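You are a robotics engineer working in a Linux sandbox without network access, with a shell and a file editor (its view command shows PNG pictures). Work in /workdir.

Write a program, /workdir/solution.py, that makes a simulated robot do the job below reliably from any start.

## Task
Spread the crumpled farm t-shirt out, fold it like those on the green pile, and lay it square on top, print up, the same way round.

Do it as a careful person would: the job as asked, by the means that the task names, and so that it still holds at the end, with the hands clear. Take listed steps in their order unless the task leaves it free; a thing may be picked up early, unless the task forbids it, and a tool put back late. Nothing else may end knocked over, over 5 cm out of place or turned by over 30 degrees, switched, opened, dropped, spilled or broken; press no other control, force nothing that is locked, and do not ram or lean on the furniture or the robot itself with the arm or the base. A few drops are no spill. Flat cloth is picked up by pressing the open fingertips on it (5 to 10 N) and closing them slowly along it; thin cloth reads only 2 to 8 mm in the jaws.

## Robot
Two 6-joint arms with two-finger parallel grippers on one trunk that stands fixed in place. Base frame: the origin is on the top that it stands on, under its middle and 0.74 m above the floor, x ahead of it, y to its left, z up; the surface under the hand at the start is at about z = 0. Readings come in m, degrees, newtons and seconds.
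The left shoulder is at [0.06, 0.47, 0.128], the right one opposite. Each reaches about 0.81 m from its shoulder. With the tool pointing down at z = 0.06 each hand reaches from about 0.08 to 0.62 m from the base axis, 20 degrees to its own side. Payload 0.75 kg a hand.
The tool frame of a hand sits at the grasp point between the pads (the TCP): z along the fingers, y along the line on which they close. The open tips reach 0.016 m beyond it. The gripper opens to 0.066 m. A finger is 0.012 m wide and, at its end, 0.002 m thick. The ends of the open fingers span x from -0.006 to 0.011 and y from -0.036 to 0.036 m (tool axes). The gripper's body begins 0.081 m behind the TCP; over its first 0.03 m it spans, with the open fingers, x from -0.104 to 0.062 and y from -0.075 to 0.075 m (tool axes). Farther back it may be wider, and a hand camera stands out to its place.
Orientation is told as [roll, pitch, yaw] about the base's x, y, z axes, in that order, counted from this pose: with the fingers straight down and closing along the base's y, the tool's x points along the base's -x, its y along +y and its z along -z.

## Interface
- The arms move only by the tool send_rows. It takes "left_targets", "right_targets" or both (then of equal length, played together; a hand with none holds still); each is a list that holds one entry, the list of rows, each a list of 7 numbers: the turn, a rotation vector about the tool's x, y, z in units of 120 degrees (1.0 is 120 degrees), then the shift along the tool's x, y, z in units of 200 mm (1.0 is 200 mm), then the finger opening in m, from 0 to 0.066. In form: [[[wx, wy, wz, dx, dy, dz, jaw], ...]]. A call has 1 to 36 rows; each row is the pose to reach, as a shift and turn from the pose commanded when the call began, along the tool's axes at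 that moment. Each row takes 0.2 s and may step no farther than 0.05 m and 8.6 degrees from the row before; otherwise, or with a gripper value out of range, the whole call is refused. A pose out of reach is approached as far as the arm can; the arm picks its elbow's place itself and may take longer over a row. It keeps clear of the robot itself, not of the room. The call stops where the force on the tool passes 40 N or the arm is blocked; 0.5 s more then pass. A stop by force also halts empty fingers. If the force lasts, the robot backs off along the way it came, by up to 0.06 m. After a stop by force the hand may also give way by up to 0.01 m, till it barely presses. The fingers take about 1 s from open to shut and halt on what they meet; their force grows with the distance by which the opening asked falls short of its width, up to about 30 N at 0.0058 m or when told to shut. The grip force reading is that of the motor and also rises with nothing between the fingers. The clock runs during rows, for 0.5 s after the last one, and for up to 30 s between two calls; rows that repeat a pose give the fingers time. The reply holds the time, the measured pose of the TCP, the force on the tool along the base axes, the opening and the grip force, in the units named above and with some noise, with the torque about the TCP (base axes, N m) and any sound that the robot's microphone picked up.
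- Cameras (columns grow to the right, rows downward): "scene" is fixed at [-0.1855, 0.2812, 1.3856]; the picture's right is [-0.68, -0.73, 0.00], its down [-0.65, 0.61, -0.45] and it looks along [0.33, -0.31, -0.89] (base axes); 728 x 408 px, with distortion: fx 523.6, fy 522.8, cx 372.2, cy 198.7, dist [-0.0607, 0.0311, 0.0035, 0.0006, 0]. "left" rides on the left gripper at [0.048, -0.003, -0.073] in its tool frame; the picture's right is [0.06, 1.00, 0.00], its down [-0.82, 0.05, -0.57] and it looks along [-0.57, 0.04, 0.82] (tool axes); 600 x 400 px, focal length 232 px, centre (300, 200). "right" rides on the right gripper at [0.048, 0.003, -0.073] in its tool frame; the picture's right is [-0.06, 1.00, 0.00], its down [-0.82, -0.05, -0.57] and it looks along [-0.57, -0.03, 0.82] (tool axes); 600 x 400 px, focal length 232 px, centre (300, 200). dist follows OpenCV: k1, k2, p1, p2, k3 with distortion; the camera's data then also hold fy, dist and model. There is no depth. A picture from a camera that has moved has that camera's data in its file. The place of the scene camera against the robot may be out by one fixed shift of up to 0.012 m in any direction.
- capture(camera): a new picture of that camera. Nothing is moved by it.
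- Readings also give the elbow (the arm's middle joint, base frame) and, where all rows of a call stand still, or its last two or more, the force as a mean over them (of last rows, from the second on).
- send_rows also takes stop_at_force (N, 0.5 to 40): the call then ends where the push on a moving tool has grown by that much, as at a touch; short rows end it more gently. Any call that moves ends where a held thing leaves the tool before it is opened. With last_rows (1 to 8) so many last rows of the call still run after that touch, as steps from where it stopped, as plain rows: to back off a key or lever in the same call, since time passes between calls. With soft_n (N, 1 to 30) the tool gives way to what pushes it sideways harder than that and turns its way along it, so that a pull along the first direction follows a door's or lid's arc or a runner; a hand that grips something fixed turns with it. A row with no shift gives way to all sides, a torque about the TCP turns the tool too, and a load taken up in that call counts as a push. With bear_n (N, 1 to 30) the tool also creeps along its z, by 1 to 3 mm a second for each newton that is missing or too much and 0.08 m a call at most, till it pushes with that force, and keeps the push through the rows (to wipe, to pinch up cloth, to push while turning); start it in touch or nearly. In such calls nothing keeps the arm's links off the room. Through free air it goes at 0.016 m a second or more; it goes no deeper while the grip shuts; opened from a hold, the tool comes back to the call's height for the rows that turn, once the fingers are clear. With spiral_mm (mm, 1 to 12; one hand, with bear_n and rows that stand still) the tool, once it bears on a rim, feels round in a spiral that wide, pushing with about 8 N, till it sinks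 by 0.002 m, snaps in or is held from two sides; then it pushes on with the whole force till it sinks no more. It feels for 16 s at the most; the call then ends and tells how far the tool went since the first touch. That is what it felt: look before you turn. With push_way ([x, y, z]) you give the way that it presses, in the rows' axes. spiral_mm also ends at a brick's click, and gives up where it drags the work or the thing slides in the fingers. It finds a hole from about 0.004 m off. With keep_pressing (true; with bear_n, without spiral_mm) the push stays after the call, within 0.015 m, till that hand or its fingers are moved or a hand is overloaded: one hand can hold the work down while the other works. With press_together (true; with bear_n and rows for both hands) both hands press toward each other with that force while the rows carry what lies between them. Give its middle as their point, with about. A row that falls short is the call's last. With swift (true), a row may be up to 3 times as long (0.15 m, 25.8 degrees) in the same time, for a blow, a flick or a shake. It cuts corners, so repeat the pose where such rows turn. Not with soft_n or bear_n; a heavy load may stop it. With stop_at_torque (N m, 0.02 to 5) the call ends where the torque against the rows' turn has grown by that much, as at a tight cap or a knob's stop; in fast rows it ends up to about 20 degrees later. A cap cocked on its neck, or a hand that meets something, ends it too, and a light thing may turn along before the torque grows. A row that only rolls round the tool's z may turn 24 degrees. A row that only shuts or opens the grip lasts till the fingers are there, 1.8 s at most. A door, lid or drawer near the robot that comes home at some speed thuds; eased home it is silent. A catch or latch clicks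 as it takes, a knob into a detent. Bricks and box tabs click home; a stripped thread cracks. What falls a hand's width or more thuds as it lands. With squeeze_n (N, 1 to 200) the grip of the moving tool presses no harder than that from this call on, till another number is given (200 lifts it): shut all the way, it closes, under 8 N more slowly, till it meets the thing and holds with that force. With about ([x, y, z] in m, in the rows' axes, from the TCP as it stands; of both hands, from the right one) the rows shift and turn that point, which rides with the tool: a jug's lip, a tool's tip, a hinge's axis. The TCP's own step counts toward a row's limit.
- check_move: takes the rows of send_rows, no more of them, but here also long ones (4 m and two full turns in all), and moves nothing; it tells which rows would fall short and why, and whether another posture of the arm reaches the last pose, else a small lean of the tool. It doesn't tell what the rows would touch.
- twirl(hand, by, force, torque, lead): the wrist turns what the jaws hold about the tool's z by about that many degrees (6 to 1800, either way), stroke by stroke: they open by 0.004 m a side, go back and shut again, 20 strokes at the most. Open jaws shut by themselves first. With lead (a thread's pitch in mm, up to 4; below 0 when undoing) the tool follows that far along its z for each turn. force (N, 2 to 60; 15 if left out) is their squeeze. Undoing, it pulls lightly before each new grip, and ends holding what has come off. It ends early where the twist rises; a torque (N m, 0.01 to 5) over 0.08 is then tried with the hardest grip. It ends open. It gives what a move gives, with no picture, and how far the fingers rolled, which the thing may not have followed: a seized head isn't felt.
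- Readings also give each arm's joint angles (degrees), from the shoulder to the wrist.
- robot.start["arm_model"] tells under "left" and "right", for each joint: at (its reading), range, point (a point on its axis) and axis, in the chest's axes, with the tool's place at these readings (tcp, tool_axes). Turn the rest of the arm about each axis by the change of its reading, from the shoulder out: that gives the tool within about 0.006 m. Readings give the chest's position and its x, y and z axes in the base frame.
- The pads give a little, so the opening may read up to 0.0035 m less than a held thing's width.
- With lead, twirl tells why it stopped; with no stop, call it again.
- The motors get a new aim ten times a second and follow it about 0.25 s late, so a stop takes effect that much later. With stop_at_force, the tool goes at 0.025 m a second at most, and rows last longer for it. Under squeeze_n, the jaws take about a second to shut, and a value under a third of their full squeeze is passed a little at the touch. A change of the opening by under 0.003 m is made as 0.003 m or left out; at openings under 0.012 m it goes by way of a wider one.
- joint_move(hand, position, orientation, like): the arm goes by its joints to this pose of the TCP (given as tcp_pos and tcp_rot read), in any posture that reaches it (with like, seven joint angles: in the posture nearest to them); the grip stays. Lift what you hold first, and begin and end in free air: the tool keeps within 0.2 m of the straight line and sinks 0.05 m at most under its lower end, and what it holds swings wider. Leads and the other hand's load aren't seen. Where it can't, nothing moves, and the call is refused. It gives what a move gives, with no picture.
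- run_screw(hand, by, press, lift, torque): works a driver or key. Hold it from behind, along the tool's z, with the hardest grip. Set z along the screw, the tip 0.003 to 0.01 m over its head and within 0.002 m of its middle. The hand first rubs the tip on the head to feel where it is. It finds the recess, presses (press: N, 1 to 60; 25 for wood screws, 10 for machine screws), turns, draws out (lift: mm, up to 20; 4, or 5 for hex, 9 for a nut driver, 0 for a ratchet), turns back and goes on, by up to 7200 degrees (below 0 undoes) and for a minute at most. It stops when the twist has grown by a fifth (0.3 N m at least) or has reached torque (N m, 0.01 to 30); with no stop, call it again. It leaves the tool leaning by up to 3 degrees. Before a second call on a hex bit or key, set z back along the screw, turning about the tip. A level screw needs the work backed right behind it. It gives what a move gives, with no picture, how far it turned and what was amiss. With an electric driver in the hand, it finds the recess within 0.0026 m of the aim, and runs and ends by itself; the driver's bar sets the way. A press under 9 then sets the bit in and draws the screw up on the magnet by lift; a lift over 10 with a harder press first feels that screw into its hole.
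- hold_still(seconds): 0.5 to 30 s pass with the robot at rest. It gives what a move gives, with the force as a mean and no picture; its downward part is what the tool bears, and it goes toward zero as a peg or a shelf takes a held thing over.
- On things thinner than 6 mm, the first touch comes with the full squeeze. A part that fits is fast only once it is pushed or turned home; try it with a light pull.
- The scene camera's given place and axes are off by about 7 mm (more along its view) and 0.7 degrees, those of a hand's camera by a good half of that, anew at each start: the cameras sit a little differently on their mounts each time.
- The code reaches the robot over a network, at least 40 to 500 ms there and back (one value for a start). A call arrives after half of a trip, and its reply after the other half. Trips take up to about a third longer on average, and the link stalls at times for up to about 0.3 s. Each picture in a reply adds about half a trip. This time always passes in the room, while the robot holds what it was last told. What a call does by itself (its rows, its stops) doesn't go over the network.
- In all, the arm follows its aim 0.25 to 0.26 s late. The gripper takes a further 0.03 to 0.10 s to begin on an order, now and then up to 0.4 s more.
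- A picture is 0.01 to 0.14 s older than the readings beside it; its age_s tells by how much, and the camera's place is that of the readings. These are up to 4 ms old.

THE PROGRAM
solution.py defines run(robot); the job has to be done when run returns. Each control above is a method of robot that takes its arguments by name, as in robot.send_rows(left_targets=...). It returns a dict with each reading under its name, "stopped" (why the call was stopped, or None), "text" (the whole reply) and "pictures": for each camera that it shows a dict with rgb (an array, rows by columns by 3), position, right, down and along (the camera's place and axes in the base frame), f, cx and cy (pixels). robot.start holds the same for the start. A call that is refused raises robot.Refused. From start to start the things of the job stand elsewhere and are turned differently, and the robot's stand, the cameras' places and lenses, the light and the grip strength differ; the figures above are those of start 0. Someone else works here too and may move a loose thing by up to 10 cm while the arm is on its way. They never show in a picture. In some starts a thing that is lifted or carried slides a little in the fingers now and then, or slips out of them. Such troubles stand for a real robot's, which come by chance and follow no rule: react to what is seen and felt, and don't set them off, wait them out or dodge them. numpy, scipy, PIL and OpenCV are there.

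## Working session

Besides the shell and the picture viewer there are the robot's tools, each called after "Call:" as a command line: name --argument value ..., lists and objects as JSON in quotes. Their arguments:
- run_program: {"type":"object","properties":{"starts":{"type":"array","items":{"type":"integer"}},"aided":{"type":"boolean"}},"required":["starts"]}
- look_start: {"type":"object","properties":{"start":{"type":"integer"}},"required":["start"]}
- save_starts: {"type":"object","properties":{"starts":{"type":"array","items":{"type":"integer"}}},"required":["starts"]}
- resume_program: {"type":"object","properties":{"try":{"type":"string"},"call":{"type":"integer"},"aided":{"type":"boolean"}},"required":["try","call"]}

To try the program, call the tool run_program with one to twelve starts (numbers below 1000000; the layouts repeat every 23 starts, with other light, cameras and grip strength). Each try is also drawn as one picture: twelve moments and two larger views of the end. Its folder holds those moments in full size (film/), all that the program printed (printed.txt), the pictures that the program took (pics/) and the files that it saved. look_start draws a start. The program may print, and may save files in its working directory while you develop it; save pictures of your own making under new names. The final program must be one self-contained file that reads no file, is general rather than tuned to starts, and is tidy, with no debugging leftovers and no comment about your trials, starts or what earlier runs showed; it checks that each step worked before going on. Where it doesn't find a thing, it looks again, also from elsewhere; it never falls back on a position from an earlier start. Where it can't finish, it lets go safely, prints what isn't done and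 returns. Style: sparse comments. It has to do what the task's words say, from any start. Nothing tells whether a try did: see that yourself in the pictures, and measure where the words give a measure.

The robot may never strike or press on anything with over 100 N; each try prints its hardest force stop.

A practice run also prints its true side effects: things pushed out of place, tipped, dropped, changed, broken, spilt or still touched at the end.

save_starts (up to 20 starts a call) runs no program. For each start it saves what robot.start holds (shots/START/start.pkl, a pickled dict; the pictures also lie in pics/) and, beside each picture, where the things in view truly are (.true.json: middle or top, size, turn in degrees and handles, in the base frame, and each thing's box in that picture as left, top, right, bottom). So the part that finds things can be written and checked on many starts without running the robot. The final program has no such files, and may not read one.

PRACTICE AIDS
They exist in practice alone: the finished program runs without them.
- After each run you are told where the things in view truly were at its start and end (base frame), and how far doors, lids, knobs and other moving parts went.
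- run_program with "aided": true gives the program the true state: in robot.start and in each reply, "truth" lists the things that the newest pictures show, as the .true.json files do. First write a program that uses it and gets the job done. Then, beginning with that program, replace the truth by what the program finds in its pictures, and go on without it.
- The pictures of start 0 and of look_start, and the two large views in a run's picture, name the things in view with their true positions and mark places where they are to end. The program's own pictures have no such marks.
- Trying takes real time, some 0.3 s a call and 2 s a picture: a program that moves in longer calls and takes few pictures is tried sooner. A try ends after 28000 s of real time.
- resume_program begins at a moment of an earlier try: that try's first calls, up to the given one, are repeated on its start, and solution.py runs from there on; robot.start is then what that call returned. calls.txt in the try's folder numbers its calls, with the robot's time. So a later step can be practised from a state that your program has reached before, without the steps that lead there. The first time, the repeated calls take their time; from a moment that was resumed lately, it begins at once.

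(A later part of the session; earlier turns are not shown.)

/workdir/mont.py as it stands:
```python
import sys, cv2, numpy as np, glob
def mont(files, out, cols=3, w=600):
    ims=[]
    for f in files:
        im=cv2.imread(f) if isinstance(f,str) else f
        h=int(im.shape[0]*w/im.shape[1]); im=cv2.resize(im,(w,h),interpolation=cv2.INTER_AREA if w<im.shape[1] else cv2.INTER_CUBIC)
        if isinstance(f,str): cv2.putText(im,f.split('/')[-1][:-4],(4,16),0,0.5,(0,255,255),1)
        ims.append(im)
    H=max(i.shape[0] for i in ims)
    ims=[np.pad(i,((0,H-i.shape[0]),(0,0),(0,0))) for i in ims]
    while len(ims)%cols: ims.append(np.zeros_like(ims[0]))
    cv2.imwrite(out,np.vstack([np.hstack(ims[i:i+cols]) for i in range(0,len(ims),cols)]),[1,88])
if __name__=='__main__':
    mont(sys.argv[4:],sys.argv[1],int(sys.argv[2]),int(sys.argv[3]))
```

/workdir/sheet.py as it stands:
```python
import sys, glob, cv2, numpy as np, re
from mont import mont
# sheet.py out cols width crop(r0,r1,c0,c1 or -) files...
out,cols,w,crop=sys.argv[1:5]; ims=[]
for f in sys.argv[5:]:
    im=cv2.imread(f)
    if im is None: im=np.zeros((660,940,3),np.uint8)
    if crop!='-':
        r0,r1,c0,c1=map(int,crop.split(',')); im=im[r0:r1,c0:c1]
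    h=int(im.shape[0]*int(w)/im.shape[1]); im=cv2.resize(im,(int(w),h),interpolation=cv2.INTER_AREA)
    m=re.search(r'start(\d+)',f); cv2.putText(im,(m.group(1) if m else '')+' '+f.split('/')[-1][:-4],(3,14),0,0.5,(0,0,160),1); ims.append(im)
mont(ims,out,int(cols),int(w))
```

```bash
cd /workdir; for s in 6 13 15 17 0 2 3 4 1 5 9 10; do echo "== $s"; ls runs/009_start$s/s*.jpg | grep -v hand | xargs -n1 basename | tr '\n' ' '; echo; grep -E '^(state|trouble|err|   tight|   side|HALF|variant)' runs/009_start$s/log.txt | cut -c1-150; done
```

```text
== 6
s01_heap.jpg s03_line.jpg s06_laid.jpg s09_laid.jpg s12_flat.jpg s15_fold.jpg s17_fold.jpg s19_fold.jpg s22_half.jpg 
variant 0
state 0.16 58 0.0 None 0
state 0.56 138 0.9 [ True False  True  True] 0
err [0.01  0.07  0.032 0.061] False
state 0.65 10 0.92 [ True  True  True  True] 0
err [0.013 0.028 0.031 0.033] True
state 0.88 182 0.92 [ True  True  True  True] 0
   side 1 0.27 0.301 0.198
   side 1 0.018 0.027 0.159
   side -1 0.27 0.293 0.207
   side -1 0.018 0.03 0.121
HALF FOLD
== 13
s01_heap.jpg s03_line.jpg s06_laid.jpg s09_laid.jpg s12_heap.jpg s14_line.jpg s17_heap.jpg s19_line.jpg s22_heap.jpg s24_line.jpg s27_heap.jpg s29_line.jpg s32_heap.jpg s34_line.jpg s37_heap.jpg s39_line.jpg 
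variant 0
state 0.17 30 0.0 None 0
state 0.59 140 0.91 [ True False  True  True] 0
err [0.024 0.097 0.015 0.018] False
state 0.68 -7 0.89 [ True  True  True  True] 0
err [0.025 0.029 0.045 0.032] True
state 0.81 188 0.88 [ True  True  True False] 0
err [0.022 0.045 0.054 0.112] True
state 0.53 142 0.91 [ True  True False  True] 118
err [0.017 0.043 0.01  0.031] True
state 0.47 134 0.8 [ True False False  True] 20
state 0.39 121 0.7 [False  True  True  True] 0
state 0.43 130 0.78 [False False False False] 47
state 0.38 128 0.72 [False False False False] 0
== 15
s01_heap.jpg s03_line.jpg s06_heap.jpg s08_heap.jpg s10_heap.jpg s12_heap.jpg s14_line.jpg s17_laid.jpg s20_laid.jpg s23_heap.jpg s24_heap.jpg 
variant 0
state 0.15 43 0.0 None 0
state 0.51 145 0.83 [ True False  True  True] 0
   tight left -0.02 [  0.509  -0.082   0.15  -37.153  65.812   0.      0.   ]
trouble the left arm has no room
state 0.53 134 0.83 [ True False  True  True] 0
   tight left -0.011 [  0.506  -0.086   0.15  -42.598  65.468   0.      0.   ]
trouble the left arm has no room
state 0.53 134 0.83 [ True False  True  True] 0
trouble missed
state 0.45 153 0.84 [ True False  True  True] 0
state 0.64 235 0.95 [False  True  True  True] 190
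err [0.118 0.007 0.02  0.015] False
state 0.7 7 0.94 [ True  True  True  True] 0
err [0.013 0.004 0.036 0.004] True
state 0.76 180 0.86 [ True  True  True False] 195
err [0.033 0.036 0.049 0.108] True
   tight left -0.011 [ 4.9900e-01  5.0000e-02  1.1500e-01 -4.9717e+01  2.1174e+01 -5.3330e+00
trouble the left arm has no room
state 0.76 180 0.86 [ True  True  True False] 194
err [0.033 0.036 0.049 0.109] True
   tight left -0.011 [ 4.9900e-01  5.0000e-02  1.1500e-01 -4.9760e+01  2.1169e+01 -5.3650e+00
trouble the left arm has no room
== 17
s01_heap.jpg s03_line.jpg s06_laid.jpg s09_laid.jpg s12_flat.jpg s14_fold.jpg s16_fold.jpg s19_half.jpg 
variant 0
state 0.02 106 0.0 None 0
state 0.58 137 0.92 [ True False  True  True] 0
err [0.005 0.096 0.018 0.04 ] False
state 0.68 -4 0.93 [ True  True  True  True] 0
err [0.008 0.005 0.025 0.021] True
state 0.87 180 0.93 [ True  True  True  True] 0
   side 1 0.27 0.34 0.215
   side 1 0.018 0.03 0.069
   side -1 0.27 0.311 0.225
   side -1 0.018 0.03 0.074
HALF FOLD
== 0
s01_heap.jpg s03_line.jpg s06_laid.jpg s09_laid.jpg s12_flat.jpg s13_fold.jpg s15_fold.jpg s17_fold.jpg 
variant 1
state 0.15 353 0.0 None 0
state 0.55 145 0.9 [ True False  True  True] 0
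err [0.015 0.065 0.007 0.03 ] False
state 0.68 0 0.93 [ True  True  True  True] 0
err [0.014 0.008 0.002 0.021] True
state 0.94 181 0.97 [ True  True  True  True] 0
   side 1 0.27 0.325 0.236
   side 1 0.018 0.03 0.134
   tight left -0.006 [ 4.7300e-01  7.0000e-03  1.1100e-01 -7.3410e+00  3.9844e+01  2.0169e+01
trouble the left arm has no room
   side -1 0.018 0.029 0.16
   side -1 0.27 0.272 0.226
HALF FOLD
   tight right -0.007 [  0.462  -0.025   0.115   4.932   8.998 -15.877   0.045]
trouble the right arm has no room
== 2
s01_heap.jpg s03_line.jpg s06_laid.jpg s09_laid.jpg s12_heap.jpg s14_line.jpg s17_laid.jpg s20_laid.jpg s23_heap.jpg s25_line.jpg s28_laid.jpg s31_laid.jpg 
variant 1
state 0.15 18 0.0 None 0
state 0.59 140 0.93 [ True False  True  True] 0
err [0.01  0.101 0.012 0.044] False
state 0.66 272 0.9 [ True  True  True  True] 0
err [0.019 0.009 0.037 0.035] True
state 0.82 189 0.87 [ True False  True  True] 0
err [0.013 0.065 0.071 0.061] True
state 0.65 234 0.93 [False  True  True  True] 189
err [0.111 0.034 0.029 0.019] False
state 0.7 2 0.95 [ True  True  True  True] 0
err [0.01  0.015 0.021 0.024] True
state 0.83 189 0.88 [ True  True  True False] 191
err [0.027 0.045 0.024 0.091] False
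state 0.55 143 0.87 [ True False  True  True] 0
err [0.059 0.072 0.022 0.03 ] False
state 0.7 1 0.95 [ True  True  True  True] 0
err [0.012 0.011 0.01  0.022] True
== 3
s01_heap.jpg s03_line.jpg s06_laid.jpg s09_laid.jpg s12_laid.jpg s15_flat.jpg s17_fold.jpg s19_fold.jpg s21_fold.jpg 
variant 1
state 0.0 172 0.0 None 0
state 0.59 139 0.91 [ True False  True  True] 0
err [0.018 0.105 0.008 0.023] False
   tight right -0.01 [  0.452  -0.117   0.18  -25.744  55.547   0.      0.   ]
trouble the right arm has no room
state 0.59 139 0.93 [ True False  True  True] 0
err [0.014 0.106 0.007 0.017] False
state 0.7 -1 0.93 [ True  True  True  True] 0
err [0.02  0.008 0.032 0.031] True
state 0.89 182 0.95 [ True False  True  True] 0
   side 1 0.27 0.332 0.221
   side 1 0.018 0.03 0.031
   side -1 0.018 0.029 0.161
   side -1 0.27 0.298 0.227
HALF FOLD
   tight right -0.008 [ 4.6600e-01  3.0000e-03  1.0900e-01  6.2020e+00  1.5162e+01 -2.3627e+01
trouble the right arm has no room
== 4
s01_heap.jpg s03_line.jpg s06_laid.jpg s09_laid.jpg s12_flat.jpg s14_fold.jpg 
variant 1
state 0.07 216 0.0 None 0
state 0.58 138 0.92 [ True False  True  True] 0
err [0.019 0.104 0.009 0.022] False
state 0.67 1 0.92 [ True  True  True  True] 0
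err [0.012 0.019 0.035 0.042] True
state 0.87 179 0.88 [ True  True False  True] 0
   side 1 0.27 0.325 0.243
   side 1 0.018 0.03 0.062
== 1
s01_heap.jpg s03_line.jpg s06_laid.jpg s09_laid.jpg s12_flat.jpg s14_fold.jpg s16_fold.jpg s18_fold.jpg 
variant 2
state 0.15 44 0.0 None 0
state 0.54 134 0.89 [ True False  True  True] 0
err [0.01  0.063 0.014 0.038] False
state 0.66 102 0.87 [ True  True  True  True] 0
err [0.028 0.011 0.044 0.037] True
state 0.87 181 0.92 [ True  True  True  True] 0
   side 1 0.27 0.36 0.201
   side 1 0.018 0.03 -0.08
   side -1 0.2 0.216 0.15
   side -1 0.27 0.27 0.165
== 5
s01_heap.jpg s03_line.jpg s06_laid.jpg s09_laid.jpg s12_laid.jpg s15_flat.jpg s17_fold.jpg 
variant 2
state 0.15 57 0.0 None 0
state 0.64 136 0.9 [ True False  True  True] 0
err [0.022 0.061 0.006 0.025] False
state 0.7 -5 0.92 [ True  True  True  True] 0
err [0.031 0.006 0.022 0.023] False
trouble stopped in row 5 (right hand): the held thing left the tool; the commanded pose is now the measured one
state 0.73 4 0.94 [ True  True  True  True] 0
err [0.015 0.011 0.007 0.014] True
state 0.88 178 0.93 [ True  True  True  True] 0
   side 1 0.27 0.334 0.239
== 9
s01_heap.jpg s03_line.jpg s06_laid.jpg s09_laid.jpg s12_heap.jpg s14_line.jpg s17_laid.jpg s20_laid.jpg s23_heap.jpg s25_line.jpg s28_heap.jpg s30_heap.jpg 
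variant 2
state 0.16 240 0.0 None 0
state 0.59 136 0.93 [ True False  True  True] 0
err [0.022 0.069 0.009 0.046] False
state 0.69 7 0.92 [ True  True  True  True] 0
err [0.013 0.016 0.032 0.028] True
state 0.79 6 0.9 [ True  True False  True] 0
err [0.046 0.011 0.163 0.021] True
state 0.62 132 0.92 [ True False  True  True] 0
err [0.004 0.096 0.015 0.027] False
state 0.7 -4 0.93 [ True  True  True  True] 0
err [0.016 0.008 0.043 0.036] True
state 0.78 181 0.87 [ True False  True  True] 0
err [0.015 0.055 0.073 0.087] True
state 0.43 138 0.75 [False  True  True  True] 0
trouble missed
state 0.43 138 0.74 [False  True  True  True] 0
trouble missed
== 10
s01_heap.jpg s03_line.jpg s06_laid.jpg s09_laid.jpg s12_laid.jpg s15_flat.jpg s17_fold.jpg s18_fold.jpg s20_fold.jpg s22_fold.jpg s24_fold.jpg 
variant 2
state 0.15 293 0.0 None 0
state 0.54 145 0.86 [ True False  True  True] 0
err [0.04  0.081 0.011 0.048] False
   tight right -0.008 [  0.468  -0.098   0.163 -21.801  54.46    0.      0.   ]
trouble the right arm has no room
state 0.54 144 0.86 [ True False  True  True] 0
err [0.038 0.08  0.007 0.05 ] False
state 0.68 4 0.95 [ True  True  True  True] 0
err [0.017 0.003 0.023 0.008] True
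state 0.92 183 0.95 [ True  True  True  True] 0
   side 1 0.27 0.352 0.2
   side 1 0.018 0.02 0.113
   tight left -0.007 [ 0.488  0.041  0.109  2.951 10.159 25.749  0.045]
trouble the left arm has no room
   side -1 0.2 0.206 0.154
   side -1 0.27 0.27 0.183
   side -1 0.018 0.029 0.15
HALF FOLD
   tight right -0.008 [ 4.8400e-01 -0.0000e+00  1.1000e-01  5.2346e+01  4.9472e+01  4.6730e+00
trouble the right arm has no room
```

```bash
cd /workdir && python3 sheet.py v/a.jpg 4 470 - runs/009_start6/s12* runs/009_start13/s12* runs/009_start15/s23* runs/009_start17/s12* runs/009_start0/s12* runs/009_start2/s12* runs/009_start3/s15* runs/009_start4/s12* runs/009_start1/s12* runs/009_start5/s15* runs/009_start9/s12* runs/009_start10/s15*
python3 sheet.py v/b.jpg 4 470 - runs/009_start6/s{15,17,19,22}_* runs/009_start17/s{12,14,16,19}_* runs/009_start3/s{15,17,19,21}_* runs/009_start10/s{17,20,22,24}_*
```

```text
(no output)
```

View /workdir/v/a.jpg

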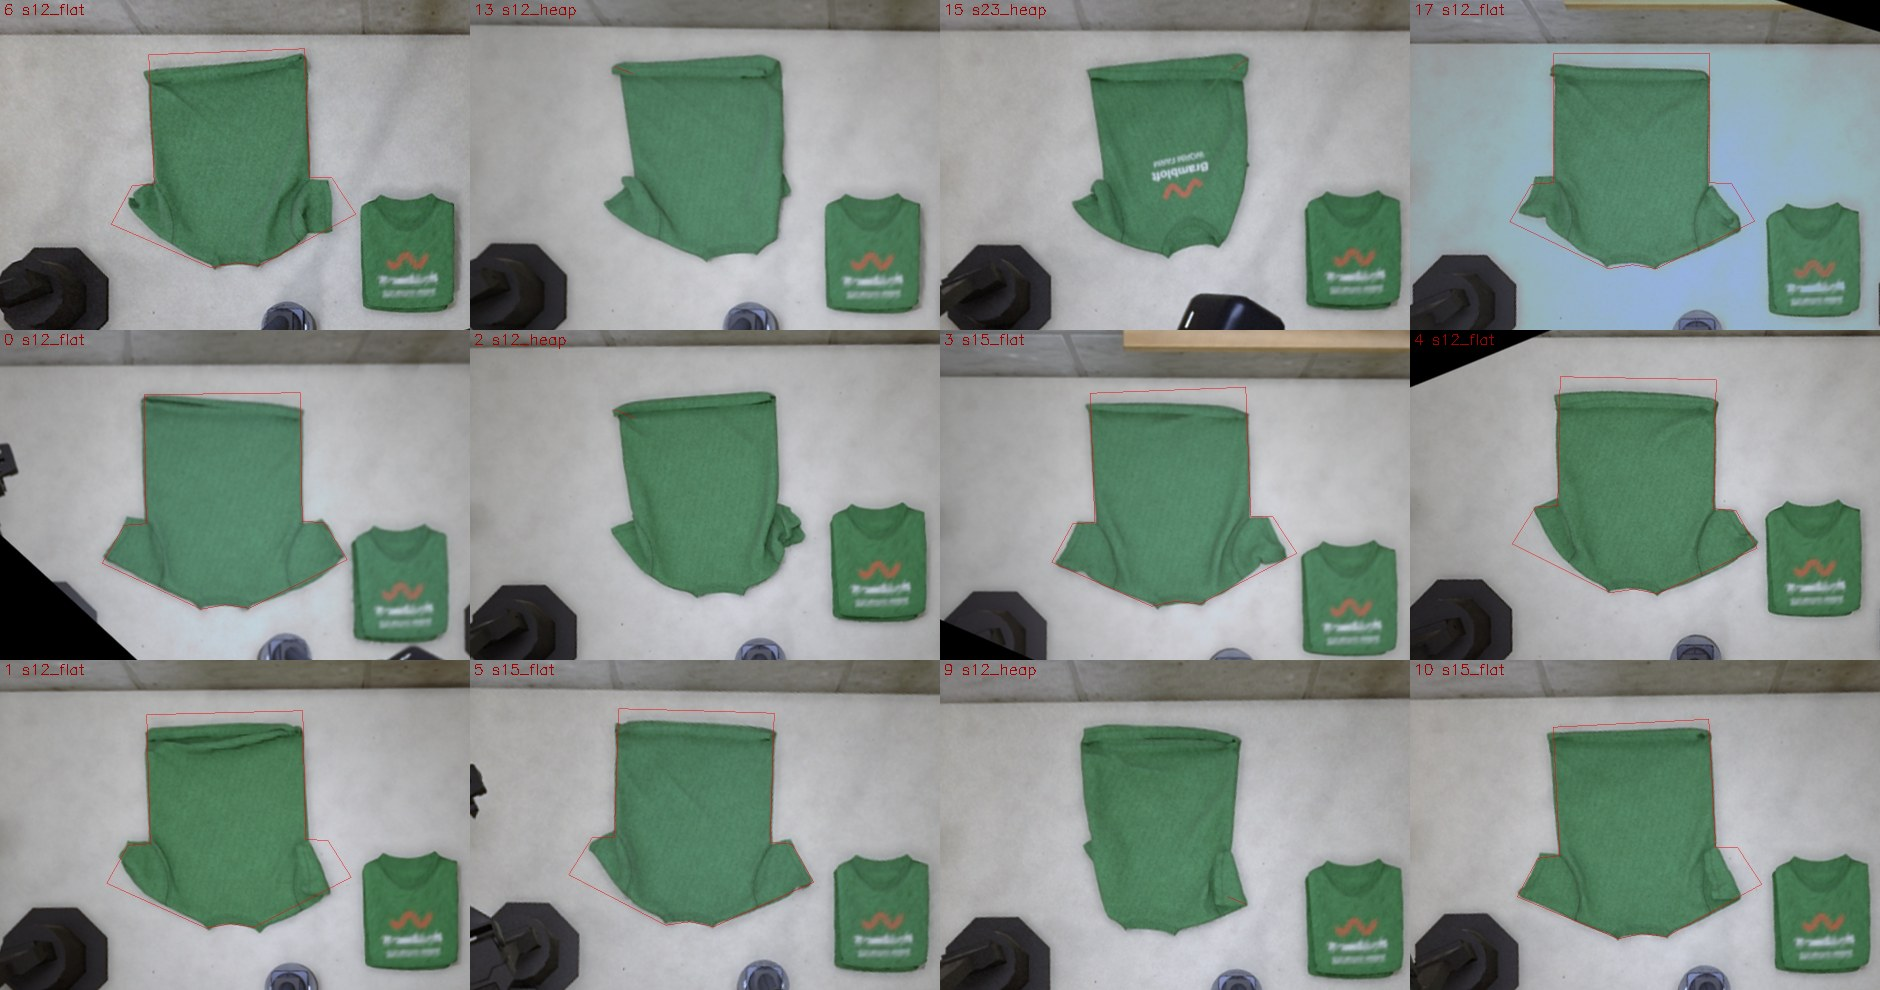

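View /workdir/v/b.jpg

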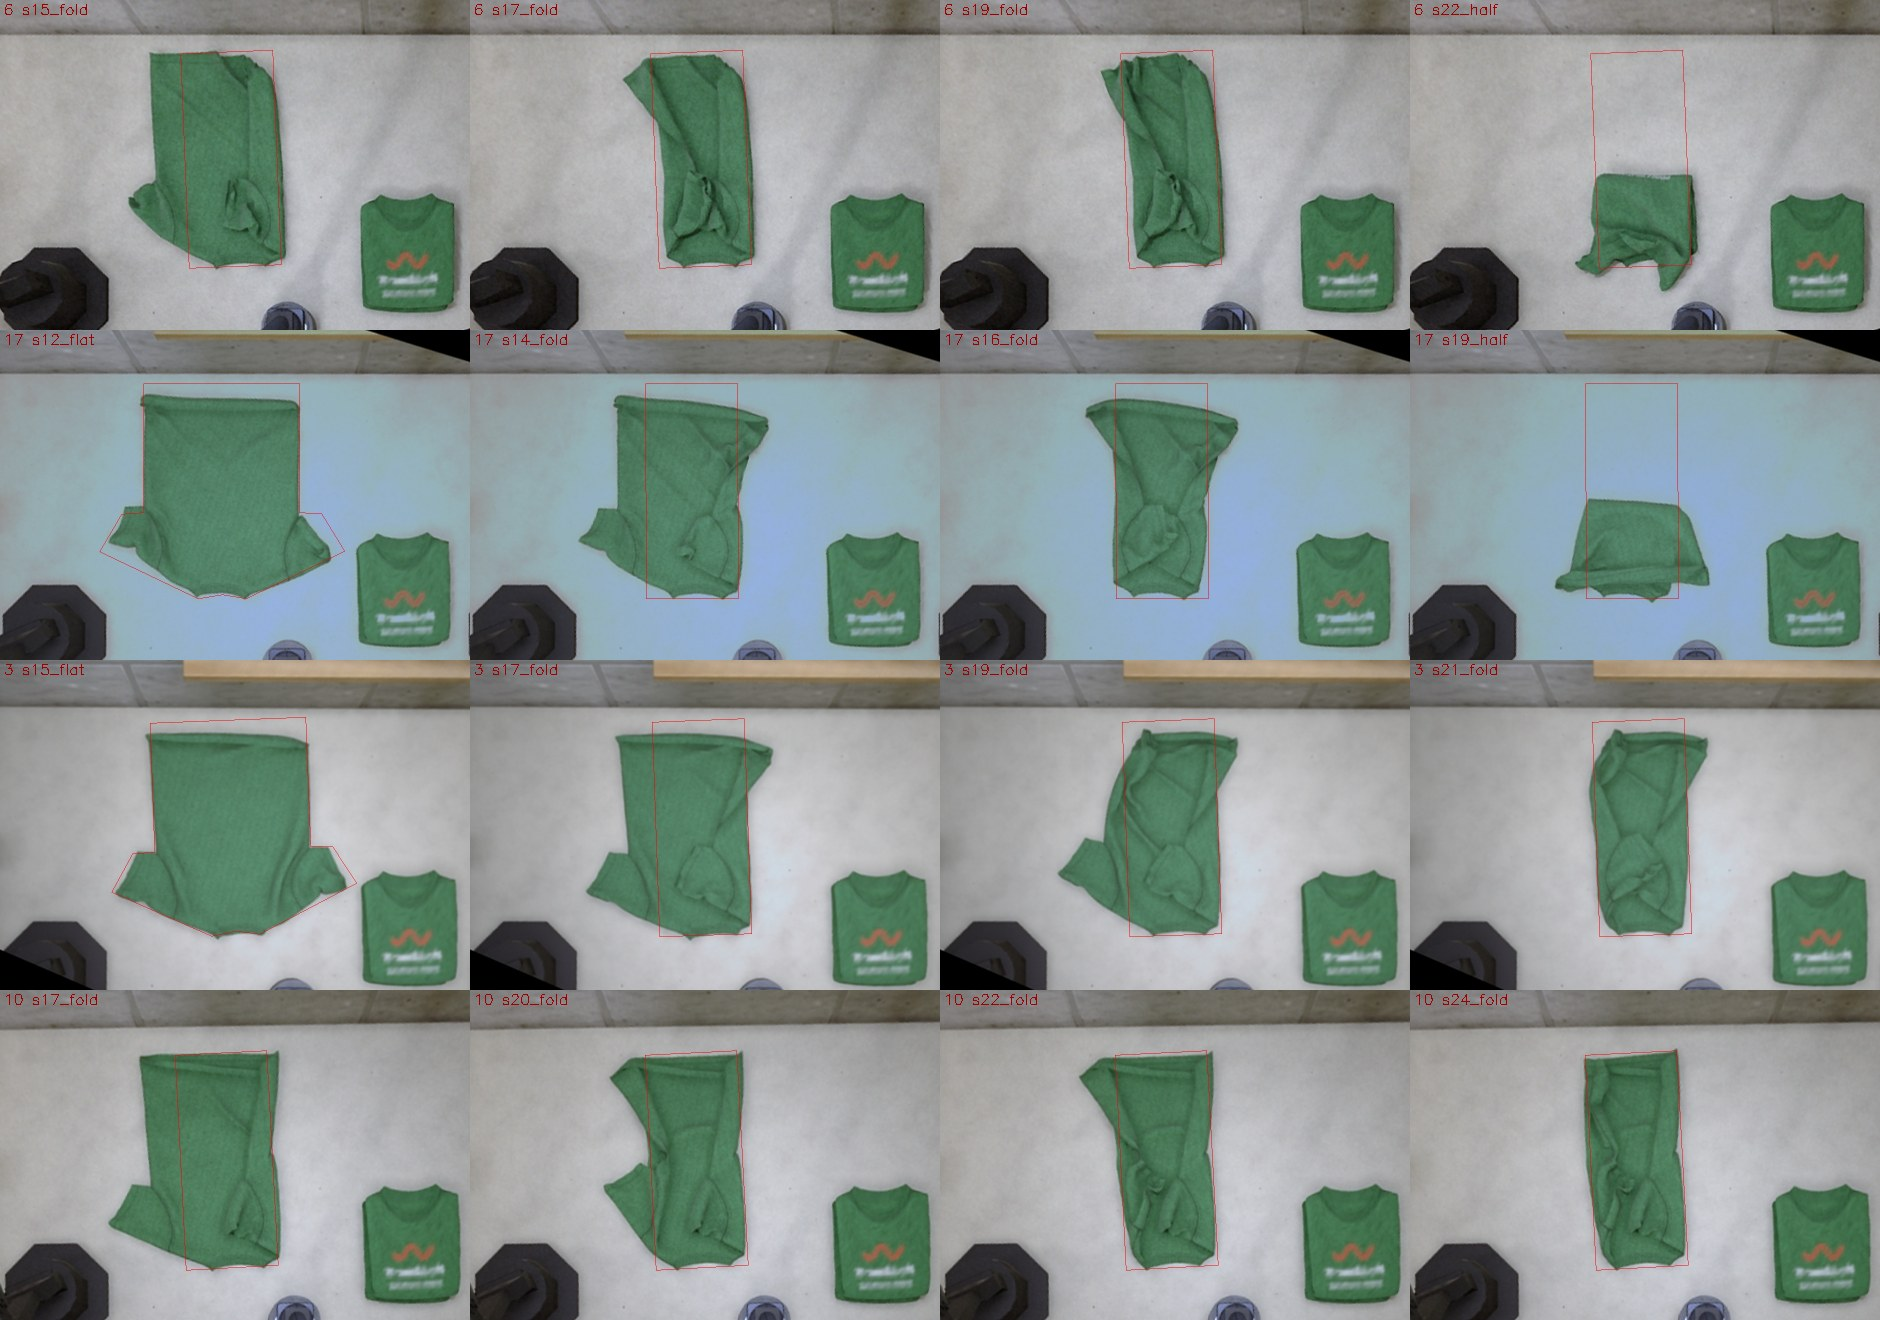

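```bash
cd /workdir && python3 sheet.py v/a.jpg 4 470 - runs/009_start6/s09* runs/009_start13/s09* runs/009_start15/s20* runs/009_start17/s09* runs/009_start0/s09* runs/009_start2/s09* runs/009_start3/s12* runs/009_start4/s09* runs/009_start1/s09* runs/009_start5/s09* runs/009_start9/s09* runs/009_start10/s12*
python3 sheet.py v/b.jpg 4 470 - runs/009_start{6,13,15,17,0,2,3,4,1,5,9,10}/s06*; grep -h "pic scene" runs/009_start{0,3,13,2}/log.txt | cut -c1-200 | head -30
```

```text
#1 pic scene t=None ([[0.203, 0.164, 0.002], [0.225, 0.214, 0.002], [0.215, 0.273, 0.001], [0.266, 0.142, 0.001]], [0.216, 0.228, 0.056], 0.17, 0.117)
#10 pic scene t=None ([[0.309, 0.397, 0.002], [0.445, 0.214, 0.002], [0.347, -0.053, 0.03], [0.364, 0.256, 0.005]], [0.416, 0.056, 0.002], 0.37, 0.042)
#24 pic scene t=None ([[0.457, 0.348, 0.009], [0.362, 0.114, 0.002], [0.455, -0.14, 0.034], [0.193, 0.159, 0.006]], [0.332, -0.06, 0.002], 0.55, 0.045)
#37 pic scene t=None ([[0.195, 0.228, 0.002], [0.215, -0.081, 0.005], [0.446, -0.129, 0.005], [0.472, 0.327, 0.013]], [0.377, 0.089, 0.006], 0.66, 0.038)
#48 pic scene t=None ([[0.514, 0.277, 0.013], [0.483, -0.042, 0.009], [0.205, -0.114, 0.003], [0.205, 0.348, 0.005]], [0.113, 0.114, 0.002], 0.93, 0.022)
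#49 pic scene t=None ([[0.514, 0.277, 0.013], [0.483, -0.042, 0.009], [0.205, -0.114, 0.003], [0.205, 0.348, 0.005]], [0.113, 0.114, 0.002], 0.93, 0.022)
#52 pic scene t=None ([[0.514, 0.277, 0.013], [0.483, -0.042, 0.009], [0.205, -0.114, 0.003], [0.205, 0.348, 0.005]], [0.113, 0.114, 0.002], 0.93, 0.022)
#60 pic scene t=None ([[0.519, 0.15, 0.041], [0.489, -0.026, 0.009], [0.21, -0.114, 0.003], [0.26, 0.34, 0.006]], [0.121, 0.122, 0.004], 0.81, 0.041)
#68 pic scene t=None ([[0.517, 0.149, 0.041], [0.49, -0.026, 0.008], [0.21, -0.113, 0.003], [0.269, 0.094, 0.021]], [0.124, 0.125, 0.002], 0.69, 0.041)
#1 pic scene t=None ([[0.208, 0.182, 0.002], [0.231, 0.232, 0.002], [0.22, 0.291, 0.001], [0.271, 0.16, 0.001]], [0.221, 0.246, 0.056], 0.17, 0.117)
#10 pic scene t=None ([[0.313, 0.397, 0.014], [0.33, 0.252, 0.031], [0.361, -0.03, 0.03], [0.438, 0.316, 0.008]], [0.457, 0.069, 0.002], 0.44, 0.042)
#24 pic scene t=None ([[0.488, 0.373, 0.012], [0.42, 0.165, 0.002], [0.511, -0.12, 0.035], [0.215, 0.209, 0.007]], [0.335, -0.025, 0.002], 0.6, 0.046)
#33 pic scene t=None ([[0.488, 0.373, 0.012], [0.42, 0.165, 0.002], [0.506, -0.129, 0.028], [0.22, 0.211, 0.009]], [0.333, -0.025, 0.002], 0.6, 0.035)
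#46 pic scene t=None ([[0.192, 0.297, 0.009], [0.205, -0.002, 0.004], [0.485, -0.112, 0.003], [0.48, 0.372, 0.014]], [0.403, 0.126, 0.006], 0.7, 0.028)
#57 pic scene t=None ([[0.525, 0.289, 0.012], [0.507, -0.015, 0.017], [0.231, -0.104, 0.003], [0.211, 0.342, 0.007]], [0.139, 0.102, 0.002], 0.88, 0.029)
#58 pic scene t=None ([[0.525, 0.289, 0.012], [0.507, -0.015, 0.017], [0.231, -0.104, 0.003], [0.211, 0.342, 0.007]], [0.139, 0.102, 0.002], 0.88, 0.029)
#66 pic scene t=None ([[0.521, 0.289, 0.012], [0.495, -0.01, 0.026], [0.224, 0.16, 0.018], [0.214, 0.34, 0.007]], [0.137, 0.095, 0.002], 0.71, 0.032)
#74 pic scene t=None ([[0.533, 0.172, 0.041], [0.521, -0.002, 0.014], [0.233, 0.164, 0.017], [0.249, 0.338, 0.007]], [0.142, 0.106, 0.005], 0.63, 0.043)
#82 pic scene t=None ([[0.532, 0.168, 0.043], [0.521, -0.002, 0.014], [0.237, 0.168, 0.015], [0.264, 0.092, 0.025]], [0.143, 0.115, 0.002], 0.51, 0.043)
#1 pic scene t=None ([[0.192, 0.181, 0.002], [0.199, 0.236, 0.002], [0.172, 0.29, 0.001], [0.259, 0.179, 0.001]], [0.186, 0.247, 0.056], 0.17, 0.117)
#10 pic scene t=None ([[0.363, 0.397, 0.008], [0.252, 0.23, 0.002], [0.329, -0.036, 0.003], [0.378, 0.299, 0.007]], [0.352, 0.091, 0.002], 0.38, 0.049)
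#25 pic scene t=None ([[0.455, 0.365, 0.012], [0.283, 0.125, 0.015], [0.44, -0.155, 0.015], [0.2, 0.166, 0.007]], [0.324, -0.058, 0.002], 0.58, 0.024)
#38 pic scene t=None ([[0.17, 0.303, 0.002], [0.209, 0.012, 0.002], [0.514, -0.019, 0.013], [0.434, 0.344, 0.015]], [0.402, 0.106, 0.006], 0.68, 0.03)
#49 pic scene t=None ([[0.494, 0.281, 0.009], [0.49, -0.019, 0.007], [0.265, -0.061, 0.003], [0.236, 0.285, 0.001]], [0.148, 0.046, 0.002], 0.76, 0.028)
#58 pic scene t=None ([[0.317, -0.036, 0.009], [0.371, 0.219, 0.01], [0.429, 0.37, 0.002], [0.311, 0.307, 0.019]], [0.342, 0.408, 0.016], 0.44, 0.046)
#72 pic scene t=None ([[0.448, -0.139, 0.02], [0.254, 0.024, 0.005], [0.324, 0.335, 0.007], [0.243, 0.086, 0.009]], [0.385, 0.307, 0.009], 0.54, 0.035)
#81 pic scene t=None ([[0.33, -0.032, 0.002], [0.332, 0.16, 0.001], [0.348, 0.437, 0.001], [0.327, 0.221, 0.001]], [0.301, 0.398, 0.002], 0.38, 0.039)
#94 pic scene t=None ([[0.424, -0.124, 0.005], [0.272, 0.063, 0.002], [0.387, 0.364, 0.004], [0.269, 0.123, 0.001]], [0.437, 0.325, 0.012], 0.46, 0.038)
#103 pic scene t=None ([[0.344, -0.032, 0.004], [0.361, 0.269, 0.023], [0.337, 0.424, 0.001], [0.359, 0.28, 0.001]], [0.294, 0.412, 0.002], 0.39, 0.041)
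#116 pic scene t=None ([[0.446, -0.124, 0.007], [0.306, 0.054, 0.002], [0.421, 0.353, 0.002], [0.282, 0.127, 0.002]], [0.448, 0.321, 0.009], 0.39, 0.041)
```

View /workdir/v/a.jpg

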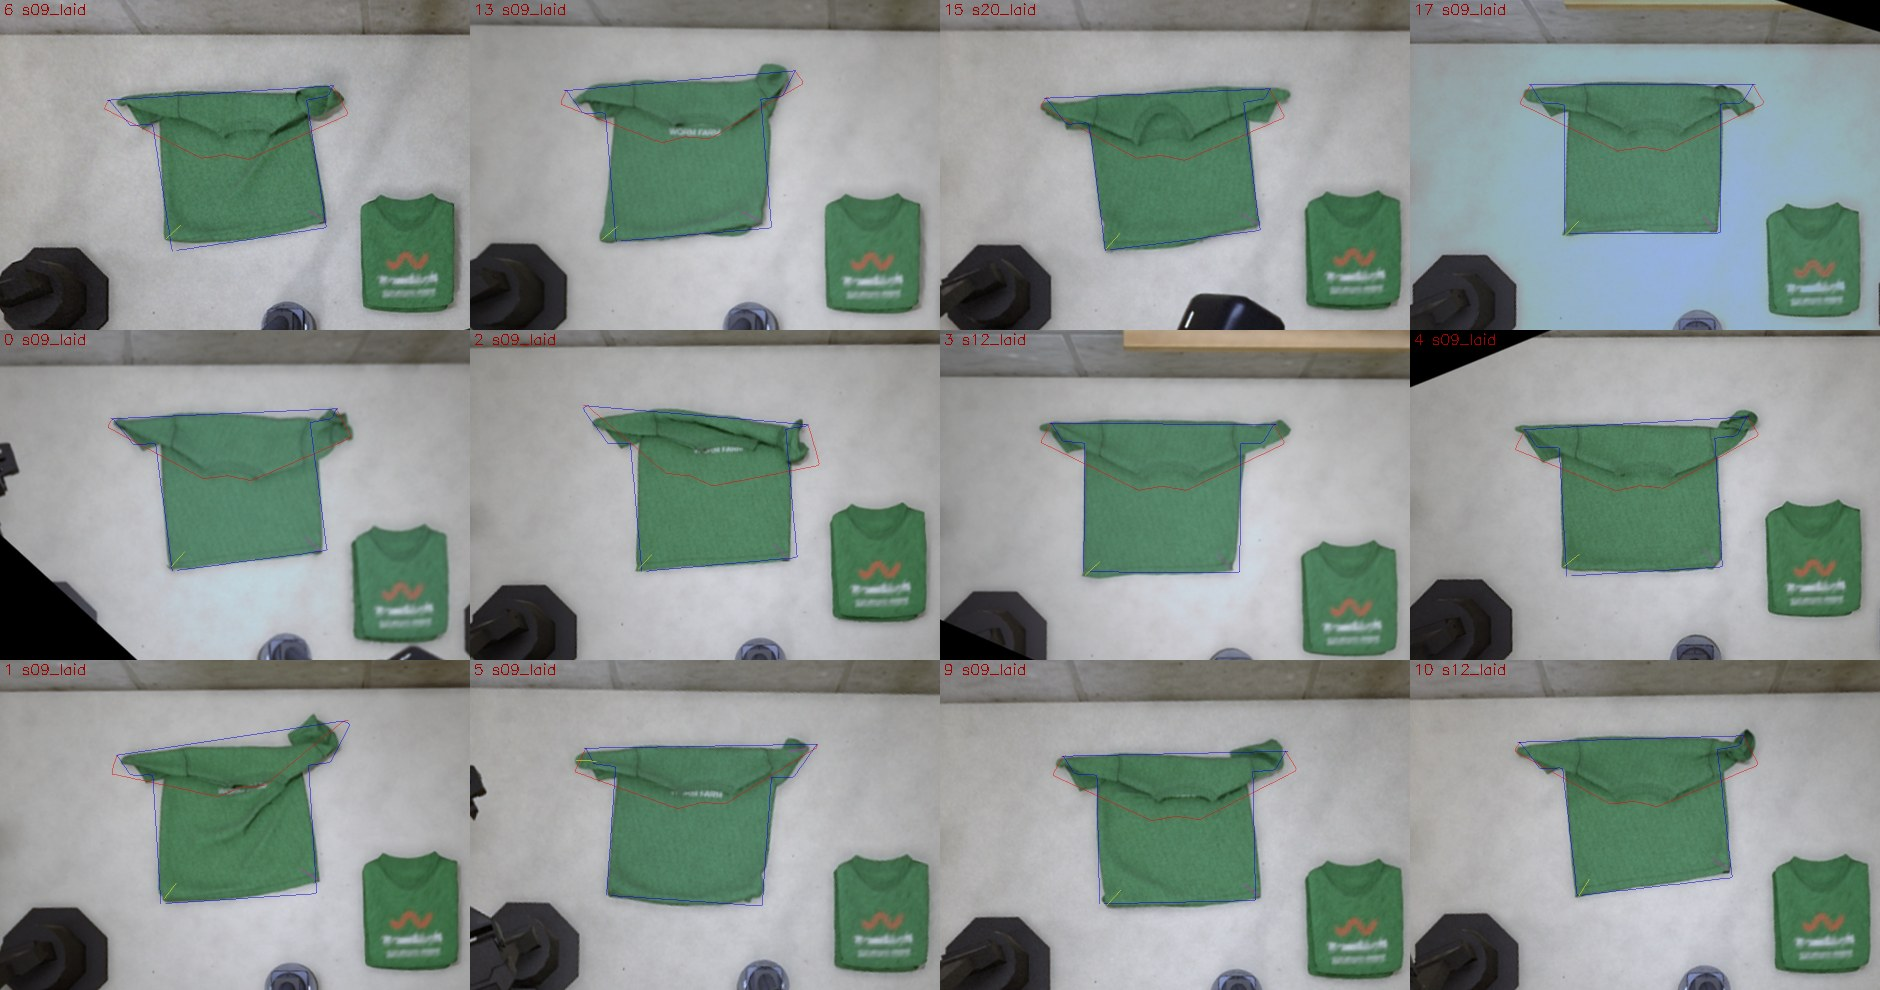

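View /workdir/v/b.jpg

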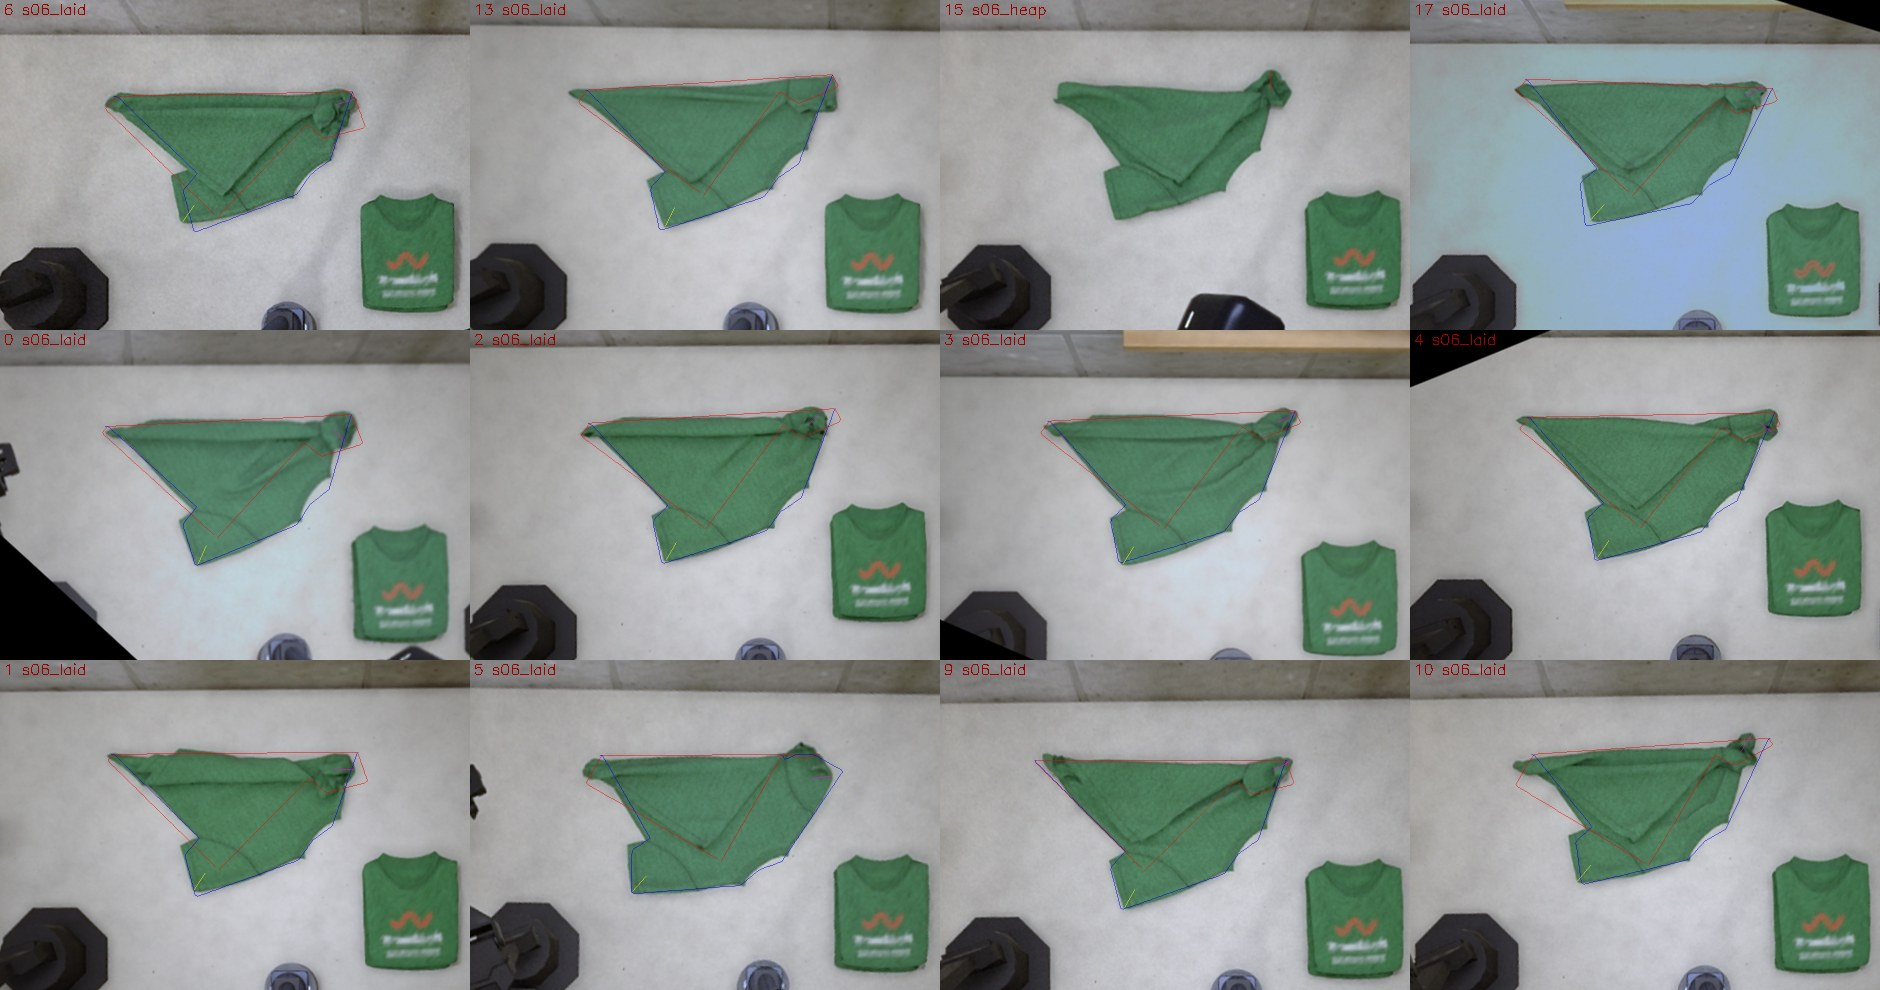

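```bash
cd /workdir && ls runs/009_start0/film; for s in 0 1 4 5 6 10 17 3; do echo == $s; grep -E "^#" runs/009_start$s/log.txt | awk '{print $1,$2,$3}' | sed -n '36,60p' | tr '\n' ';'; echo; ls runs/009_start$s/film | tr '\n' ' '; echo; done; sed -n 36,52p runs/009_start0/calls.txt | cut -c1-200
```

```text
00_0s.png
01_14s.png
02_24s.png
03_37s.png
04_56s.png
05_71s.png
06_86s.png
07_107s.png
08_113s.png
09_131s.png
10_138s.png
11_153s.png
== 0
#36 send_rows t=86.0;#37 pic scene;#38 send_rows t=90.4;#39 pic left;#40 pic right;#41 send_rows t=91.9;#42 send_rows t=94.1;#43 send_rows t=96.3;#44 send_rows t=99.4;#45 send_rows t=106.7;#46 send_rows t=108.5;#47 send_rows t=112.6;#48 pic scene;#49 pic scene;#50 send_rows t=114.7;#51 send_rows t=116.0;#52 pic scene;#53 send_rows t=121.5;#54 pic left;#55 send_rows t=122.8;#56 send_rows t=129.3;#57 send_rows t=131.1;#58 send_rows t=132.7;#59 send_rows t=138.2;#60 pic scene;
00_0s.png 01_14s.png 02_24s.png 03_37s.png 04_56s.png 05_71s.png 06_86s.png 07_107s.png 08_113s.png 09_131s.png 10_138s.png 11_153s.png 
== 1
#36 pic scene;#37 send_rows t=83.8;#38 pic left;#39 pic right;#40 send_rows t=85.1;#41 send_rows t=87.9;#42 send_rows t=90.7;#43 send_rows t=93.9;#44 send_rows t=101.2;#45 send_rows t=102.7;#46 send_rows t=106.8;#47 pic scene;#48 pic scene;#49 send_rows t=110.2;#50 pic right;#51 send_rows t=111.4;#52 send_rows t=114.4;#53 send_rows t=117.4;#54 send_rows t=119.0;#55 send_rows t=122.6;#56 pic scene;#57 send_rows t=125.2;#58 pic left;#59 send_rows t=126.4;#60 send_rows t=129.2;
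00_0s.png 01_14s.png 02_24s.png 03_35s.png 04_54s.png 05_74s.png 06_80s.png 07_101s.png 08_107s.png 09_123s.png 10_135s.png 11_149s.png 
== 4
#36 send_rows t=82.9;#37 send_rows t=85.6;#38 pic scene;#39 send_rows t=89.8;#40 pic left;#41 pic right;#42 send_rows t=91.2;#43 send_rows t=94.2;#44 send_rows t=97.2;#45 send_rows t=100.5;#46 send_rows t=107.8;#47 send_rows t=109.8;#48 send_rows t=113.9;#49 pic scene;#50 pic scene;#51 send_rows t=117.3;#52 pic right;#53 send_rows t=119.0;#54 send_rows t=122.0;#55 send_rows t=125.8;#56 send_rows t=127.4;#57 send_rows t=131.1;#58 pic scene;
00_0s.png 01_6s.png 02_25s.png 03_31s.png 04_42s.png 05_59s.png 06_70s.png 07_91s.png 08_108s.png 09_114s.png 10_131s.png 11_131s.png 
== 5
#36 send_rows t=85.6;#37 pic left;#38 pic right;#39 send_rows t=87.1;#40 send_rows t=89.3;#41 send_rows t=92.2;#42 send_rows t=94.4;#43 send_rows t=96.6;#44 send_rows t=100.7;#45 pic scene;#46 send_rows t=105.0;#47 pic left;#48 pic right;#49 send_rows t=106.5;#50 send_rows t=113.0;#51 send_rows t=119.4;#52 send_rows t=122.5;#53 send_rows t=129.9;#54 send_rows t=131.5;#55 send_rows t=135.6;#56 pic scene;#57 pic scene;#58 send_rows t=139.3;#59 pic right;#60 send_rows t=140.6;
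00_0s.png 01_15s.png 02_25s.png 03_38s.png 04_50s.png 05_75s.png 06_81s.png 07_101s.png 08_107s.png 09_130s.png 10_136s.png 11_152s.png 
== 6
#36 send_rows t=86.0;#37 pic left;#38 pic right;#39 send_rows t=87.4;#40 send_rows t=90.2;#41 send_rows t=92.9;#42 send_rows t=96.0;#43 send_rows t=103.3;#44 send_rows t=105.3;#45 send_rows t=109.3;#46 pic scene;#47 pic scene;#48 send_rows t=115.2;#49 pic right;#50 pic left;#51 send_rows t=116.6;#52 send_rows t=119.4;#53 send_rows t=122.6;#54 send_rows t=125.7;#55 send_rows t=128.5;#56 send_rows t=132.8;#57 pic scene;#58 send_rows t=135.2;#59 pic left;#60 send_rows t=136.4;
00_0s.png 01_14s.png 02_24s.png 03_54s.png 04_66s.png 05_82s.png 06_103s.png 07_110s.png 08_133s.png 09_156s.png 10_175s.png 11_189s.png 
== 10
#36 send_rows t=73.8;#37 send_rows t=77.1;#38 send_rows t=79.8;#39 send_rows t=82.9;#40 send_rows t=83.7;#41 send_rows t=84.4;#42 send_rows t=90.3;#43 send_rows t=92.3;#44 send_rows t=95.4;#45 pic scene;#46 send_rows t=99.6;#47 pic left;#48 pic right;#49 send_rows t=100.9;#50 send_rows t=103.7;#51 send_rows t=106.5;#52 send_rows t=109.6;#53 send_rows t=116.9;#54 send_rows t=118.9;#55 send_rows t=122.9;#56 pic scene;#57 pic scene;#58 send_rows t=126.7;#59 pic right;#60 send_rows t=127.8;
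00_0s.png 01_13s.png 02_30s.png 03_52s.png 04_63s.png 05_74s.png 06_95s.png 07_117s.png 08_131s.png 09_142s.png 10_169s.png 11_188s.png 
== 17
#36 pic scene;#37 send_rows t=110.0;#38 pic left;#39 pic right;#40 send_rows t=112.7;#41 send_rows t=116.0;#42 send_rows t=122.6;#43 send_rows t=126.1;#44 send_rows t=133.7;#45 send_rows t=136.2;#46 send_rows t=140.5;#47 pic scene;#48 pic scene;#49 send_rows t=145.2;#50 pic right;#51 send_rows t=147.1;#52 send_rows t=149.6;#53 send_rows t=152.9;#54 send_rows t=154.8;#55 send_rows t=158.6;#56 pic scene;#57 send_rows t=161.4;#58 pic left;#59 send_rows t=163.3;#60 send_rows t=165.8;
00_0s.png 01_13s.png 02_30s.png 03_44s.png 04_63s.png 05_77s.png 06_105s.png 07_123s.png 08_142s.png 09_159s.png 10_186s.png 11_201s.png 
== 3
#36 pic right;#37 send_rows t=89.2;#38 send_rows t=92.2;#39 send_rows t=98.7;#40 send_rows t=102.6;#41 send_rows t=103.4;#42 send_rows t=104.3;#43 send_rows t=110.2;#44 send_rows t=112.0;#45 send_rows t=116.3;#46 pic scene;#47 send_rows t=120.9;#48 pic left;#49 pic right;#50 send_rows t=122.7;#51 send_rows t=125.4;#52 send_rows t=127.6;#53 send_rows t=130.7;#54 send_rows t=138.1;#55 send_rows t=139.9;#56 send_rows t=144.0;#57 pic scene;#58 pic scene;#59 send_rows t=147.6;#60 pic right;
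00_0s.png 01_12s.png 02_29s.png 03_47s.png 04_63s.png 05_83s.png 06_99s.png 07_116s.png 08_138s.png 09_155s.png 10_179s.png 11_197s.png 
36 86.0 s send_rows
37 86.2 s capture
38 90.4 s send_rows
39 90.5 s capture
40 90.7 s capture
41 91.9 s send_rows
42 94.1 s send_rows
43 96.3 s send_rows
44 99.4 s send_rows
45 106.7 s send_rows
46 108.5 s send_rows
47 112.6 s send_rows
48 112.7 s capture
49 113.3 s capture
50 114.7 s send_rows
51 116.0 s send_rows
52 116.1 s capture
```

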